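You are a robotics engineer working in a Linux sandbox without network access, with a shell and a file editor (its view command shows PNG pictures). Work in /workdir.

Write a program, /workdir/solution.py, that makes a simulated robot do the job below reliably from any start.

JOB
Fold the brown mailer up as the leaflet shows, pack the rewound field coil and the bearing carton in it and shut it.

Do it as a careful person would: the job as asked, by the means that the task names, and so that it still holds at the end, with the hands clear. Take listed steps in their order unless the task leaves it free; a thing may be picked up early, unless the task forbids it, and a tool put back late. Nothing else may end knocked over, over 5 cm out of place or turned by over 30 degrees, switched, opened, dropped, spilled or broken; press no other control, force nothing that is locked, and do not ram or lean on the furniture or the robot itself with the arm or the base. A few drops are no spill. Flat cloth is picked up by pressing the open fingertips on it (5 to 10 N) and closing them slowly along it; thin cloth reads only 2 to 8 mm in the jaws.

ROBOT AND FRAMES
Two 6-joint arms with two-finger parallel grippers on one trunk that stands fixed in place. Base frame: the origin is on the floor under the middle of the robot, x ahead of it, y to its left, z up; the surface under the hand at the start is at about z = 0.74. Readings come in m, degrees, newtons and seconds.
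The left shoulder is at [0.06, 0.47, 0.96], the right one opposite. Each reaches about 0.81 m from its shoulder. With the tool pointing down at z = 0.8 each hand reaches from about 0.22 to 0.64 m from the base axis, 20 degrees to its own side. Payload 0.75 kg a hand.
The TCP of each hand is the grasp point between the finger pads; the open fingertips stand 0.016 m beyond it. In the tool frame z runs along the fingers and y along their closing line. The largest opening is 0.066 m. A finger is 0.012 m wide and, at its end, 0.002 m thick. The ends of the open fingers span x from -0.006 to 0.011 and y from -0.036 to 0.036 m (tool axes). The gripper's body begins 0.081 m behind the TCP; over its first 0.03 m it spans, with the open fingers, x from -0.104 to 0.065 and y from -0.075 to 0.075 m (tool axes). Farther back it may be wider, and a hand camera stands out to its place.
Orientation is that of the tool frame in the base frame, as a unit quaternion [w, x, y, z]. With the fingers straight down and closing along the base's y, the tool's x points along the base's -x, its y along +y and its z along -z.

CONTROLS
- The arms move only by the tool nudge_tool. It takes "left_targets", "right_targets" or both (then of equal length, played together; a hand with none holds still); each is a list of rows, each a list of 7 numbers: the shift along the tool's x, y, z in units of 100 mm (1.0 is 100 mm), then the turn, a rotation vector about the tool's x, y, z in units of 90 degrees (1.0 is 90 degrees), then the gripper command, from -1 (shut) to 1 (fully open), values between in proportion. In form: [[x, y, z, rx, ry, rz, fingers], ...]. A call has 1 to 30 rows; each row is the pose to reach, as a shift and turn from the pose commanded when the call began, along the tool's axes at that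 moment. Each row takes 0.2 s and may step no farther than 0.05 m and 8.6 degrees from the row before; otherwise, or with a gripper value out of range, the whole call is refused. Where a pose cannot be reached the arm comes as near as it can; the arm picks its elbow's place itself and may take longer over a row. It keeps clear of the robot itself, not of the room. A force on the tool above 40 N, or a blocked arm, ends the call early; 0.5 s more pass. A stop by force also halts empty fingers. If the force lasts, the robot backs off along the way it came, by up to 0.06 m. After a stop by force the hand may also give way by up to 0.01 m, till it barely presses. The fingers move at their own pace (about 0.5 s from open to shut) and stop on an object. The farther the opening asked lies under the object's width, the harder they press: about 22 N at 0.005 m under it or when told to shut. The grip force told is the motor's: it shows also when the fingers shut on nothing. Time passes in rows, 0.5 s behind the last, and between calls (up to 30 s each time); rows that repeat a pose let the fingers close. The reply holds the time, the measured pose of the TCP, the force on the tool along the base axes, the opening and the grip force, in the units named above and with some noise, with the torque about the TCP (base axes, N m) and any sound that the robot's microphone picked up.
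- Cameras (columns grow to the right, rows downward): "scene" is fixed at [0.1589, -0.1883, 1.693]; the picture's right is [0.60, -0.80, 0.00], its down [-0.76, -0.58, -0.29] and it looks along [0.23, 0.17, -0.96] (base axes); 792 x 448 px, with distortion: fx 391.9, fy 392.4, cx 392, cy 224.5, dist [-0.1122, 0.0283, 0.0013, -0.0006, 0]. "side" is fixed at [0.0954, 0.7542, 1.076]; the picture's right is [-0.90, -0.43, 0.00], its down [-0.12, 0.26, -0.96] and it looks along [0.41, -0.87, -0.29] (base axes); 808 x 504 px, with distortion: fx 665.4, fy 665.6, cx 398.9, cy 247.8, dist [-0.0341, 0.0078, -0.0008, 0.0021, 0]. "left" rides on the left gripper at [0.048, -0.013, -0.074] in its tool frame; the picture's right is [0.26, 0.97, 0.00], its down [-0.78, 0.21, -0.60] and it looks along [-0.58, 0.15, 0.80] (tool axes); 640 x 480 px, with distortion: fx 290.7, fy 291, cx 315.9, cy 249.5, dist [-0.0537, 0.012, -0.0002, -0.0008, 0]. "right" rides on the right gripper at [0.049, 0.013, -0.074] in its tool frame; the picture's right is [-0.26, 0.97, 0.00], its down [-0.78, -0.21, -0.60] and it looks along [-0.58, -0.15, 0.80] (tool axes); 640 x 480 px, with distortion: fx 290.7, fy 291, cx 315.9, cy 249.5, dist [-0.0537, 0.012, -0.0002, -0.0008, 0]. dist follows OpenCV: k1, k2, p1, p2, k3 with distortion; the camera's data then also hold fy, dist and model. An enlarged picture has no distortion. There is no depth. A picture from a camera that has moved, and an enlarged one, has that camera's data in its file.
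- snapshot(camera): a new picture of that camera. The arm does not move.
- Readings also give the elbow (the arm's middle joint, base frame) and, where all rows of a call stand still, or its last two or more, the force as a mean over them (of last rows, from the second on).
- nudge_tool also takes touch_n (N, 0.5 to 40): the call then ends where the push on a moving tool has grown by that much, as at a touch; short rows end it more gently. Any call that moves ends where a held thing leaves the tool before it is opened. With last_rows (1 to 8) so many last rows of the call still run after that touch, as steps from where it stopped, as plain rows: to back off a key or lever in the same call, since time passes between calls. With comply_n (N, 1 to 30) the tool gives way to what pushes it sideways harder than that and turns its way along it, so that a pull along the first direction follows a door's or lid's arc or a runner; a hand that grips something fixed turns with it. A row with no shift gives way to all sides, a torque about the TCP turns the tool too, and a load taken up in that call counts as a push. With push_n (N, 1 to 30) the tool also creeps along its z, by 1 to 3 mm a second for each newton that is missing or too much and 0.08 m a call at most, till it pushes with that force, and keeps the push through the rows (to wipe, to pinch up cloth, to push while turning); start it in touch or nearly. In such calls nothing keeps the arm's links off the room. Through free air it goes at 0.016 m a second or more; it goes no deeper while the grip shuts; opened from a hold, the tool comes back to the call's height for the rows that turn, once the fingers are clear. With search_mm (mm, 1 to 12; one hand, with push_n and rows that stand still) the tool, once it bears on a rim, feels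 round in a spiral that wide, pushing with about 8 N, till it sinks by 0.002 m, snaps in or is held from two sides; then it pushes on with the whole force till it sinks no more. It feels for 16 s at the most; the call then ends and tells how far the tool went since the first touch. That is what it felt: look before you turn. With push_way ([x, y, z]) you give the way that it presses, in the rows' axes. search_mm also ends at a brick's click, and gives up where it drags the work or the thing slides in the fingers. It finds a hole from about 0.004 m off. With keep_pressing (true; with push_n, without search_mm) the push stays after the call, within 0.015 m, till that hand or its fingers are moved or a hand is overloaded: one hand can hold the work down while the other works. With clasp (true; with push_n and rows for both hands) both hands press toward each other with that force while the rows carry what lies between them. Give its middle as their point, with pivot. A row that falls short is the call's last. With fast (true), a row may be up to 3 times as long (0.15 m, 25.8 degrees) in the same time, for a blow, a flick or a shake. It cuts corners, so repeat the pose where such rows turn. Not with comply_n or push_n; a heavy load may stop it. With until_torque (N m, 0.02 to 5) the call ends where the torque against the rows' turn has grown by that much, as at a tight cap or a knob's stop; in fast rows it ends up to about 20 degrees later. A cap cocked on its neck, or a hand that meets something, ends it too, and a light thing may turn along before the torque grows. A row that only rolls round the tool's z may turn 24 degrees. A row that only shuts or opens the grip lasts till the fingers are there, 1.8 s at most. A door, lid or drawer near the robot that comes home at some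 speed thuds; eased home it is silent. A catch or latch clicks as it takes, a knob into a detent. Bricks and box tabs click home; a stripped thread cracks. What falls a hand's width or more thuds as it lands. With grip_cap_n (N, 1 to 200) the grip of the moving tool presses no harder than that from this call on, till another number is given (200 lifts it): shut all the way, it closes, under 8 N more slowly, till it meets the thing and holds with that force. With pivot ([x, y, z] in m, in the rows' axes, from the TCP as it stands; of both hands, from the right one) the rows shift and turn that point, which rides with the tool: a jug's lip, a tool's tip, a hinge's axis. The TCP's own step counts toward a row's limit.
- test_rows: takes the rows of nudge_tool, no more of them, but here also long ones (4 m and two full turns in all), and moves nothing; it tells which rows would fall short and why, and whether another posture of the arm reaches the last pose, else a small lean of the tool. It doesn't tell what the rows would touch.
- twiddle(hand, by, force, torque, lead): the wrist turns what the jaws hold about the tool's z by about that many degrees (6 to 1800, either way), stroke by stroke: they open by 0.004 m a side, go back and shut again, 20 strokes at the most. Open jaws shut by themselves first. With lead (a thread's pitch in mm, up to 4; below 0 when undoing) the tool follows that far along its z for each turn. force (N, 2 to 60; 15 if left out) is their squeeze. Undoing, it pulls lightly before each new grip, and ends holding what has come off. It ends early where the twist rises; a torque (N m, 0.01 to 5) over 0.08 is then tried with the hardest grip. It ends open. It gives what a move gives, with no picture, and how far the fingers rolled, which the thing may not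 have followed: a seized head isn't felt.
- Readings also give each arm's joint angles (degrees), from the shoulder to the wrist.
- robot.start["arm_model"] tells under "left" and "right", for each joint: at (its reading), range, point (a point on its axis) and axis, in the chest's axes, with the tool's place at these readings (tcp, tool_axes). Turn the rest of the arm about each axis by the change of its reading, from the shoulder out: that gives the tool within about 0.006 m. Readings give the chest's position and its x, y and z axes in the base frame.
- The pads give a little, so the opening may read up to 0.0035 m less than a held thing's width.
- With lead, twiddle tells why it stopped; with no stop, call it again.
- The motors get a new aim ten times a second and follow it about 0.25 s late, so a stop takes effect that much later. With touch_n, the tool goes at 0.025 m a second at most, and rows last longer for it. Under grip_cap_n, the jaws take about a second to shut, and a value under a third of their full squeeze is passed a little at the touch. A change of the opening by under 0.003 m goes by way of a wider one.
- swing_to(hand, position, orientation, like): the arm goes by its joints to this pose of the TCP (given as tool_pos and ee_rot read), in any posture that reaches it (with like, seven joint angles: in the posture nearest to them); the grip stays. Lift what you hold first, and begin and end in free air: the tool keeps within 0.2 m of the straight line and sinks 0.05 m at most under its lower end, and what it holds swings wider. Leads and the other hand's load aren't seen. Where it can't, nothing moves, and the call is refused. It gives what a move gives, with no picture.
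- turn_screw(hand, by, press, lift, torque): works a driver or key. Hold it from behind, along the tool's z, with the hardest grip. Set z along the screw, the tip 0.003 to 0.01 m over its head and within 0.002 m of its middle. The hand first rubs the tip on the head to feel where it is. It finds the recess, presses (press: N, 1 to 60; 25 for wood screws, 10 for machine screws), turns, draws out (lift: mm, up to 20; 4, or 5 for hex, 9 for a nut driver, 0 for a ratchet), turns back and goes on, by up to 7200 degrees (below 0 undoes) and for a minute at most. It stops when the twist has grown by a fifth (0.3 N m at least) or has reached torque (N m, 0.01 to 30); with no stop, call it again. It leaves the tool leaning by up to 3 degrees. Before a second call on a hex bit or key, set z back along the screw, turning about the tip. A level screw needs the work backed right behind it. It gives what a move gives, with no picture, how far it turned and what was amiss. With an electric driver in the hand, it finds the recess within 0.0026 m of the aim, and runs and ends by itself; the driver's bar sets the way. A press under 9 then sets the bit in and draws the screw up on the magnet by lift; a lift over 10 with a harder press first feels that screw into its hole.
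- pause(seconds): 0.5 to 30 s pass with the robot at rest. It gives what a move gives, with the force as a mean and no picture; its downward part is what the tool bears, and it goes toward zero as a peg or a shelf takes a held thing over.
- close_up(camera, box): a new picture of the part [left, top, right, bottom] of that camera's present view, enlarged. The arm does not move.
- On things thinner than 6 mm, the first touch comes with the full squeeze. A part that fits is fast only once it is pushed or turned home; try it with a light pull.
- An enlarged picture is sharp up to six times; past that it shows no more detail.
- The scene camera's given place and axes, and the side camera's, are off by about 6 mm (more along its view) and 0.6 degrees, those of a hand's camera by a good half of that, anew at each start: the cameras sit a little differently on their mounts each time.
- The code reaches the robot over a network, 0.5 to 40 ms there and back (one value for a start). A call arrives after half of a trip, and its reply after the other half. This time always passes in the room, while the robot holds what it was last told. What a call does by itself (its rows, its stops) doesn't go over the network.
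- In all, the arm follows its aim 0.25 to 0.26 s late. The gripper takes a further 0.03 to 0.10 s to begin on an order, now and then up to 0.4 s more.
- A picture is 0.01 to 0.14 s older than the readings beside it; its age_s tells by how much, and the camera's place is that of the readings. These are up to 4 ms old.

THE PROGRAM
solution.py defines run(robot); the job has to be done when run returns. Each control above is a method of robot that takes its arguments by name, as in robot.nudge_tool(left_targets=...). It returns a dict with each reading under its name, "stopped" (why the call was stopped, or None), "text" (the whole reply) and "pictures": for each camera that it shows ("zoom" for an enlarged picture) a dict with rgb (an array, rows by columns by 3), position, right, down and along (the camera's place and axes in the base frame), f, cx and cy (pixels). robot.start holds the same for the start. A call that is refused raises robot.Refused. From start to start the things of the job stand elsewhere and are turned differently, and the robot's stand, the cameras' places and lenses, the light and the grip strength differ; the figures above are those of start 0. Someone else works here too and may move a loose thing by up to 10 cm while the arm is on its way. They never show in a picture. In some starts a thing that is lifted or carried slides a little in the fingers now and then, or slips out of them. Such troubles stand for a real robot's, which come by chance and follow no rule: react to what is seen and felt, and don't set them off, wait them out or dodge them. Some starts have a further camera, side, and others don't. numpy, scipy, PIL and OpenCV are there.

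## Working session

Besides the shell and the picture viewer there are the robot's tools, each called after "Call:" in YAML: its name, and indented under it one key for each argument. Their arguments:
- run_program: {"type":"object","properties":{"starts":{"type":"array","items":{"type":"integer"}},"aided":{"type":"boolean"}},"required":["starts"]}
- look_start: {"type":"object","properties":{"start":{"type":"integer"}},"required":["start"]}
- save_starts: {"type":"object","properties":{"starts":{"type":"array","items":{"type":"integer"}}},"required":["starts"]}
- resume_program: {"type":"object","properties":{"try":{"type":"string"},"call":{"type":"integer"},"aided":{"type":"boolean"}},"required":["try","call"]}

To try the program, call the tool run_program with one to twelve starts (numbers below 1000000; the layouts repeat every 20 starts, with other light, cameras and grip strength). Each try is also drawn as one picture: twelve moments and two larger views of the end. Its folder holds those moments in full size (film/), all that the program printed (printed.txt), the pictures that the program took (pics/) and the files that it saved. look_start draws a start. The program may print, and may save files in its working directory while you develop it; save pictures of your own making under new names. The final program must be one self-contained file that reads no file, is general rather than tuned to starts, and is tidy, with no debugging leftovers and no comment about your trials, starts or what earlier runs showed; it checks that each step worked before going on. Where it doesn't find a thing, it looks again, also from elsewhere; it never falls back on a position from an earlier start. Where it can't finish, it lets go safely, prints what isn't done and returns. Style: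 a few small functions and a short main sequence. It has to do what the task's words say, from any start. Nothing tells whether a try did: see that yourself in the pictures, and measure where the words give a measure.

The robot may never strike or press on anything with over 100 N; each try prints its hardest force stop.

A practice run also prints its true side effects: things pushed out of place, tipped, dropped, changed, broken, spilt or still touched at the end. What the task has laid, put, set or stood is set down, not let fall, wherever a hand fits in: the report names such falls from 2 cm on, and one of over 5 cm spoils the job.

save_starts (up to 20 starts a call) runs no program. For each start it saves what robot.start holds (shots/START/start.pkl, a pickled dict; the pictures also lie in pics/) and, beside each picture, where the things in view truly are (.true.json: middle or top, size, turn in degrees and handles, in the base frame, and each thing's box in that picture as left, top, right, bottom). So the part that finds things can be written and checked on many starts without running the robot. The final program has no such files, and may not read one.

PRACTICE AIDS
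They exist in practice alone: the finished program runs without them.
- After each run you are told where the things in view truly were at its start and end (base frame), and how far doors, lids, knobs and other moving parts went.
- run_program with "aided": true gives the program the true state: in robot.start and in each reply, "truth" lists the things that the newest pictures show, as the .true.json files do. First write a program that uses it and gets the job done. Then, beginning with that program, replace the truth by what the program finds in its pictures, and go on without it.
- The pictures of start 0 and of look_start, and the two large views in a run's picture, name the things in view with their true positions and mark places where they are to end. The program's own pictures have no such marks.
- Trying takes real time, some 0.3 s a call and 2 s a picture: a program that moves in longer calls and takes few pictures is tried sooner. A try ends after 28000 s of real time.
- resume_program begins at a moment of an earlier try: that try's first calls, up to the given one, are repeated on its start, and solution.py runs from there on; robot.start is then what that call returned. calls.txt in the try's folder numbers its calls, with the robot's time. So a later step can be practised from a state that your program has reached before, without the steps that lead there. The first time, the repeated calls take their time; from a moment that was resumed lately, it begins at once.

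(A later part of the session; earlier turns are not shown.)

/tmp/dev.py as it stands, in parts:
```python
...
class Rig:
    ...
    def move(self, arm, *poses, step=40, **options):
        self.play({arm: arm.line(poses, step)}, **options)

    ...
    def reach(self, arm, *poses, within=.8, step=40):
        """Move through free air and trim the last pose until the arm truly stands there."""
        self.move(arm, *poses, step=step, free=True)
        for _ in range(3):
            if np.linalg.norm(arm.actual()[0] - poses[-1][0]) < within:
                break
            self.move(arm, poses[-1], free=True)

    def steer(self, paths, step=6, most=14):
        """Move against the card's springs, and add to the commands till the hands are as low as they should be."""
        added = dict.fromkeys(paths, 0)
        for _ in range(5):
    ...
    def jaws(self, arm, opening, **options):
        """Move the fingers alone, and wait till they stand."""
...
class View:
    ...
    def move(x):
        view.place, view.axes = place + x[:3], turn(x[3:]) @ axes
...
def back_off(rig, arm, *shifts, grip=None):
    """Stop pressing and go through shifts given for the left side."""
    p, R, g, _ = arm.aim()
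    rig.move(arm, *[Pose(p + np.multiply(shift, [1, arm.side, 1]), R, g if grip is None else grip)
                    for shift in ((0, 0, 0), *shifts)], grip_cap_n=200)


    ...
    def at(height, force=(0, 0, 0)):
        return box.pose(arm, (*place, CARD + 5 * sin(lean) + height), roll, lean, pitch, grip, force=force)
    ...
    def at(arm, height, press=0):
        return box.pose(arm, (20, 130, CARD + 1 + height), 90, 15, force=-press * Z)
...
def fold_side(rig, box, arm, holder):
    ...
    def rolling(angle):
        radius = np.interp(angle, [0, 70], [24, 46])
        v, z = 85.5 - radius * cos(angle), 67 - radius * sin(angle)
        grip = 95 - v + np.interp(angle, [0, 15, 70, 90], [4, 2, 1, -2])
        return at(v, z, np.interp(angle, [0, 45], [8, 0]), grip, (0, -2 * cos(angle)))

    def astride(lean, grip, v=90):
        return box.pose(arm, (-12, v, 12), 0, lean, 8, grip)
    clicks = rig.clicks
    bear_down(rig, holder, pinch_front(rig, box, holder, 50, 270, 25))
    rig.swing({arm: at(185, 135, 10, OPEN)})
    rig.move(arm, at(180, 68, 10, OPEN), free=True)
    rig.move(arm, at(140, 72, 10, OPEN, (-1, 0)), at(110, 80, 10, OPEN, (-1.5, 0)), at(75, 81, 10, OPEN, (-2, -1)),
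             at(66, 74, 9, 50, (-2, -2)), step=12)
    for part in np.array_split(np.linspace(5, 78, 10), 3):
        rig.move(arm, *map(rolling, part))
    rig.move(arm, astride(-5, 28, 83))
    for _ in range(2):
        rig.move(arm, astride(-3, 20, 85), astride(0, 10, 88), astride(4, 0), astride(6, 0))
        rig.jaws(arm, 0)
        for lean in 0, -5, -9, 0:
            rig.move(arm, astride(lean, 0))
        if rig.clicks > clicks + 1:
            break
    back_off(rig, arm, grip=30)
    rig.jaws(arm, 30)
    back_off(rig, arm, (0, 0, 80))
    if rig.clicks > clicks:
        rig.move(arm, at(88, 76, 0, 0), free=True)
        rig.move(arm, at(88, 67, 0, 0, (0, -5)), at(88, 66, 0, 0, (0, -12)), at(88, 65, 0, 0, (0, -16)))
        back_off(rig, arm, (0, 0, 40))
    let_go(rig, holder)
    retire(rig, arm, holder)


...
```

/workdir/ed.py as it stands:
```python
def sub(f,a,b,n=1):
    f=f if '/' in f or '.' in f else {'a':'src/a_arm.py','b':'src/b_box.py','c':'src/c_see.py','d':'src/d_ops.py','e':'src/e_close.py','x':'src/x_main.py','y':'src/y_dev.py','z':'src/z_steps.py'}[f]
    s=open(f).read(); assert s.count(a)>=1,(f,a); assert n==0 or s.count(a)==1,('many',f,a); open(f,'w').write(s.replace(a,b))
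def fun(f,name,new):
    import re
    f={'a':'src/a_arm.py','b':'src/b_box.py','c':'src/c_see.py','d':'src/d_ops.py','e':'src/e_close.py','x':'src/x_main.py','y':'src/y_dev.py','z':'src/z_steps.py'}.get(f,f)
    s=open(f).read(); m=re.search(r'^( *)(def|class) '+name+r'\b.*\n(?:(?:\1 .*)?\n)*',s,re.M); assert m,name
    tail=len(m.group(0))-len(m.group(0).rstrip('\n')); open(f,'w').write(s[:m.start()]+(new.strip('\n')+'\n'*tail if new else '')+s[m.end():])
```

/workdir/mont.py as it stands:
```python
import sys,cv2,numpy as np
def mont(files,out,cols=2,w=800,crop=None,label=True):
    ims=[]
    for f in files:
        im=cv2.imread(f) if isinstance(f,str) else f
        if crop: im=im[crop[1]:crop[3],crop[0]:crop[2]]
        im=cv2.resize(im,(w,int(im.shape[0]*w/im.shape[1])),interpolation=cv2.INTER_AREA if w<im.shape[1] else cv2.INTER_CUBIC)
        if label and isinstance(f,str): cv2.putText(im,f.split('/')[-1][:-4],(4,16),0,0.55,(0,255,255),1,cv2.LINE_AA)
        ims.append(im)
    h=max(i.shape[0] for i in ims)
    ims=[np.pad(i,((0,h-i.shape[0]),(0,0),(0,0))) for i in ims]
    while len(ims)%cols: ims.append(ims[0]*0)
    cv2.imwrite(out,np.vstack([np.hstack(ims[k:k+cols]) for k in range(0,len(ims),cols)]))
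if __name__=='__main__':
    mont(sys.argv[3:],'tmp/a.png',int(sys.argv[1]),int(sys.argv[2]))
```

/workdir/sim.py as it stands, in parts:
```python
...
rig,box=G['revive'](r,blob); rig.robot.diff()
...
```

```bash
cd /workdir && timeout 570 python3 sim.py sideL sideL mu=.5 mc=.4 v=1 leaf=660 edge=150 x=337 y=40 a=-2 tag="'b'" set="{'front':86,'back':88,' ear':88}" 2>/dev/null | cut -c1-150 | sed -n 5,52p; grep -v "^ *$" runs/035*/printed.txt | cut -c1-150 | sed -n 1,12p
```

```text
5 t8 L2 tip(10,233,144.2) e(0.1,0.2,-0.2) op66.0 R2 tip(10,-273,144.4) e(-0.0,-0.1,-0.0) op66.0 | 
-- look 5  (339,33,-4) F=86 B=86 lfe=88 lbe=88 rfe=88 rbe=88
6 t14 R27 tip(-90,-150,111.0) e(-0.1,0.1,0.1) op50.0 | 
7 t16 R6 tip(-60,-50,51.0) e(0.3,-0.1,0.1) op50.0 | 
8 t17 R2 tip(-60,-50,50.9) e(0.3,-0.1,0.1) op3.6 | at=(340,33,1,h-4,t0)
9 t18 R2 tip(-60,-50,50.9) e(0.3,-0.1,0.1) op3.6 | 
10 t24 L30 tip(-14,245,125.1) e(-0.4,-0.4,-0.1) op66.0 | B=85
11 t25 L3 tip(-13,246,80.4) e(0.3,-0.1,0.2) op66.0 | 
12 t26 R2 tip(-52,-64,93.3) e(0.0,-0.7,-1.0) op3.6 | F=77 ro=3 rt=2 ri=1 at=(338,27,34,h-2,t18)
13 t27 L4 tip(-14,171,74.7) e(-0.3,0.8,-0.5) op66.0 | F=75 B=84 lo=3 lt=2 li=2 ro=1 rt=1 at=(339,24,31,h-3,t19)
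14 t28 R3 tip(-59,-53,53.9) e(0.9,-2.6,3.0) op3.6 | F=83 B=83 lo=13 lt=7 li=6 ro=3 rt=0 ri=0 at=(344,31,6,h-6,t3)
15 t29 R1 tip(-61,-52,51.6) e(-0.8,-2.2,0.8) op3.6 | F=82 lo=15 ro=2 at=(344,31,4,h-6,t2)
16 t31 L6 tip(-16,131,121.5) e(-2.2,-3.4,0.7) op65.3 | F=81 B=82 lo=50 at=(343,30,3,h-6,t2)
17 t33 L6 tip(-15,67,122.5) e(-1.7,-1.2,-0.4) op52.2 | B=81 lfe=89 lbe=89 lo=88 ro=0 at=(343,28,1,h-6,t0)
18 t34 L6 tip(-10,23,84.8) e(2.3,2.6,-0.4) op44.9 | F=82 B=82 lfe=94 lbe=93 lo=91 lt=63 li=27
19 t37 L11 tip(-14,205,184.7) e(-0.2,-0.1,-0.2) op66.0 | B=81 lfe=89 lbe=89 lo=45 lt=30 li=9
20 t38 R1 tip(-59,-51,50.7) e(0.8,-0.6,-0.2) op3.6 | F=84 at=(343,31,1,h-5,t0)
21 t39 R2 tip(-59,-50,50.8) e(0.7,-0.4,-0.1) op40.0 | at=(343,31,0,h-5,t0)
22 t40 R7 tip(-81,-182,110.8) e(-0.3,0.3,-0.0) op40.0 | 
23 t47 L30 tip(-7,239,144.4) e(-0.2,-0.4,0.0) op66.0 R30 tip(-10,-227,128.9) e(-0.2,0.2,0.0) op66.0 | 
24 t49 L9 tip(-7,239,144.4) e(-0.3,-0.4,0.0) op66.0 R9 tip(30,-264,144.4) e(-0.1,0.2,0.0) op66.0 | 
-- look 24 sideL (343,31,-5) F=84 B=81 lfe=89 lbe=89 lo=45 lt=30 li=9 rfe=88 rbe=88
25 t55 R27 tip(-92,-150,110.7) e(-0.0,-0.0,-0.0) op50.0 | 
26 t57 R6 tip(-62,-50,50.7) e(0.2,-0.1,0.0) op50.0 | 
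27 t58 R2 tip(-62,-50,50.9) e(0.4,0.2,0.2) op3.6 | at=(343,31,1,h-6,t0)
28 t59 R2 tip(-62,-50,50.9) e(0.4,0.2,0.2) op3.6 | 
29 t60 R2 tip(-62,-50,50.9) e(0.4,0.2,0.2) op3.6 | 
30 t60 R1 tip(-62,-50,50.6) e(-0.3,0.0,-0.1) op3.6 | 
31 t64 L15 tip(-11,217,129.3) e(-0.1,-0.1,-0.0) op66.0 | F=83
32 t65 L3 tip(-11,212,62.3) e(-0.1,-0.1,0.0) op66.0 | 
33 t68 L12 tip(-11,91,70.9) e(0.8,0.3,0.8) op49.8 | lfe=91 lbe=92 lo=90 lt=57 li=21
34 t69 L4 tip(-10,76,52.0) e(1.8,-0.9,2.3) op40.2 | lfe=92 lbe=94 lt=70 li=47
35 t70 L3 tip(-10,79,36.5) e(1.9,-0.1,2.4) op35.4 | B=82 lfe=89 lbe=89 lo=88 lt=74 li=68
36 t71 L3 tip(-8,86,25.1) e(3.6,0.2,3.0) op19.5 | lbe=90 lo=89 lt=73 li=94 at=(343,30,1,h-6,t0)
37 t72 L1 tip(-12,83,13.8) e(-0.2,-0.3,1.8) op28.5 | lfe=90 lt=70 li=93
38 t73 L4 tip(-12,90,11.6) e(-0.1,-0.5,-0.4) op10.6 | lfe=89 lbe=89 lt=71 li=109 at=(341,31,1,h-6,t0)
39 t74 L2 tip(-13,90,11.6) e(-0.6,-0.3,-0.4) op10.6 | at=(341,31,1,h-7,t0)
40 t75 L1 tip(-14,91,11.7) e(-2.1,1.1,-0.3) op9.5 | B=83 lfe=90 lbe=90 lo=90 lt=72 li=108 at=(339,32,1,h-6,t0)
41 t76 L1 tip(-12,91,12.6) e(-0.4,0.8,0.6) op9.9 | at=(340,31,1,h-7,t0)
42 t76 L1 tip(-10,92,13.5) e(1.6,2.1,1.6) op13.6 | ro=1 at=(341,30,1,h-7,t0)
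43 t77 L2 tip(-12,90,11.8) e(0.1,0.0,-0.2) op9.4 | lt=68 li=113 ro=0
44 t78 L4 tip(-12,89,13.2) e(0.2,-0.8,1.2) op10.5 | lfe=89 lbe=89 lo=89 lt=69 li=110
45 t79 L2 tip(-12,89,13.2) e(0.3,-0.8,1.2) op10.5 | 
46 t80 L1 tip(-13,91,13.2) e(-1.1,0.6,1.2) op9.5 | lfe=90 lbe=90 lo=90 lt=70 li=111 at=(340,31,1,h-6,t0)
47 t81 L1 tip(-12,90,13.7) e(0.3,0.5,1.7) op9.9 | at=(341,31,1,h-7,t0)
48 t82 L1 tip(-10,92,14.3) e(2.0,1.8,2.3) op13.7 | li=110 at=(342,30,1,h-7,t0)
49 t82 L2 tip(-11,90,13.1) e(0.9,-0.2,1.1) op9.5 | lt=68 li=112
50 t83 L1 tip(-13,87,12.9) e(-0.9,-2.8,0.9) op30.1 | lfe=89 lbe=89 lo=89 lt=66 li=101 at=(341,30,1,h-7,t0)
inferred {'left outer': 47}
173 t372 L18 tip(-11,217,130.2) e(-0.3,-0.1,0.9) op63.8 | F=89 B=80 lt=34 li=6 rfe=89 rbe=89 at=(344,39,0,h2,t0)
174 t373 L3 tip(-11,211,62.3) e(0.4,-1.1,-0.1) op63.8 | lo=46
175 t376 L12 tip(-11,91,70.5) e(-0.0,0.3,0.3) op49.0 | B=81 lbe=91 lo=90 lt=60 li=20
176 t378 L4 tip(-10,77,49.0) e(1.5,0.8,-0.7) op40.1 | B=82 lbe=89 lo=88 lt=71 li=52
177 t380 L3 tip(-13,80,33.8) e(-0.5,1.0,-0.3) op35.3 | lt=82 li=62
178 t381 L3 tip(-9,85,25.9) e(2.9,0.1,3.9) op19.8 | B=83 lfe=92 lbe=93 lo=90 lt=81 li=84 at=(344,38,0,h2,t0)
179 t382 L1 tip(-10,85,21.2) e(1.7,-2.6,3.2) op24.1 | lfe=89 lbe=89 lo=89 lt=82 li=82
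180 t383 L2 tip(-9,91,19.9) e(2.5,0.5,2.9) op8.9 | lfe=90 lbe=90 lo=90 lt=69 li=111 at=(345,38,0,h2,t0)
181 t384 L1 tip(-10,91,19.9) e(2.4,0.6,2.9) op8.4 | 
182 t385 L2 tip(-9,91,20.0) e(2.5,0.6,3.0) op8.4 | 
183 t386 L2 tip(-10,90,19.3) e(2.4,0.5,2.3) op9.1 | lt=71 li=109
```

```bash
cd /workdir && python3 - <<'E'
from ed import *
sub('d','''    for _ in range(2):
        rig.move(arm, astride(-3, 20, 85), astride(0, 10, 88), astride(4, 0), astride(6, 0))
        rig.jaws(arm, 0)
        for lean in 0, -5, -9, 0:
            rig.move(arm, astride(lean, 0))
        if rig.clicks > clicks + 1:
            break
''','''    for _ in range(3):
        rig.move(arm, astride(-3, 20, 85), astride(0, 10, 88), astride(4, 0), astride(6, 0))
        rig.jaws(arm, 0)
        if arm.opening < 13:
            break
    for lean in 0, -5, -9, 0:
        rig.move(arm, astride(lean, 0))
''')
sub('d','''    if rig.clicks > clicks:
        rig.move(arm, at(88, 76, 0, 0), free=True)
        rig.move(arm, at(88, 67, 0, 0, (0, -5)), at(88, 66, 0, 0, (0, -12)), at(88, 65, 0, 0, (0, -16)))
        back_off(rig, arm, (0, 0, 40))
''','''    rig.move(arm, at(88, 76, 0, 0), free=True)
    for z, press in (67, 5), (66, 12), (65, 17):
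        rig.move(arm, at(88, z, 0, 0, (0, -press)))
    back_off(rig, arm, (0, 0, 40))
''')
sub('d','    clicks = rig.clicks\n','')
E
timeout 570 python3 sim.py coil lid mu=.5 mc=.4 v=0 leaf=660 edge=150 x=337 y=40 a=-2 tag="'c'" set="{'front':88,'back':88,' ear':90,'outer':90,'top':90,'inner':90}" 2>&1 | cut -c1-330
```

```text
Traceback (most recent call last):
  File "/workdir/sim.py", line 15, in <module>
    t=r.d.time; r.seen={}; r.near={}; r.low=[np.array([[0,0,999.]])]; r.q4=180; f(rig,box)
                                                                                ~^^^^^^^^^
  File "/tmp/dev.py", line 1254, in go
    else: see_to(rig,box,*steps(rig,box)[k-1])
          ~~~~~~^^^^^^^^^^^^^^^^^^^^^^^^^^^^^^
  File "/tmp/dev.py", line 1153, in see_to
    raise Trouble(f"could not {name}")
Trouble: could not fold the right wing
== coil 25s q4>50 F=88 B=85 lfe=90 lbe=90 lo=90 lt=90 li=90 rfe=90 rbe=90 ro=90 rt=90 ri=90 at=(340,35,0,h-5,t0) 
    rewound field coil / R-f1 5.6; rewound field coil / R-f-1 5.6 
    near: 
    low: left None right [483, -282, 4]
== carton 28s q4>38 F=88 B=85 lfe=90 lbe=90 lo=90 lt=90 li=90 rfe=90 rbe=90 ro=90 rt=90 ri=90 at=(340,35,0,h-5,t0) 
    bearing carton / R-f1 5.6; bearing carton / R-f-1 5.6; rewound field coil / R-f-1 0.3 
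    near: 
    low: left None right [333, -311, 4]
== crease 36s q4>2 F=85 B=86 L=1 T=56 lfe=90 lbe=90 lo=89 lt=89 li=90 rfe=90 rbe=90 ro=90 rt=89 ri=90 at=(343,35,0,h-5,t0) 
    front / L-f1 10.9; front l / L-f1 7.0; front / L-f-1 10.5; front l / L-f-1 7.0; R-f-1 / tuck 13.1; R-f1 / tuck 11.6 
    near: L-rail / tuck 9@84
    low: left None right None
== wingL 103s q4>1 F=85 B=86 T=53 lfe=90 lbe=90 lw=95 lo=90 lt=89 li=90 rfe=90 rbe=90 ro=89 rt=89 ri=90 at=(339,38,0,h-4,t0) 
    front r / R-f-1 20.8; front / R-f1 18.7; front r / R-f1 6.1; front / R-f-1 19.5; L wing / L-f-1 16.1; L-f-1 / lid 4.0; L wing / L-rail 1.7; front / L-f1 7.8; front l / L-f1 9.9; front / L-f-1 9.4; front l / L-f-1 4.7; L-f1 / lid 13.8 
    near: R-rail / slab 7@166; L wing / L-rail -0@123; L wing / L-cube 11@125
    low: left [420, 277, 84] right None
{'front / left-finger1': 10.7, 'front l / left-finger1': 18.5, 'front / left-finger-1': 16.2, 'front l / left-finger-1': 6.6, 'right wing / right-finger1': 6.4, 'left-wrist / tuck': 1.8, 'lid / right-finger1': 8.9, 'right wing / right-rail': 3.5}
```

```bash
cd /workdir && python3 mk.py warm lid
```

```text
(no output)
```

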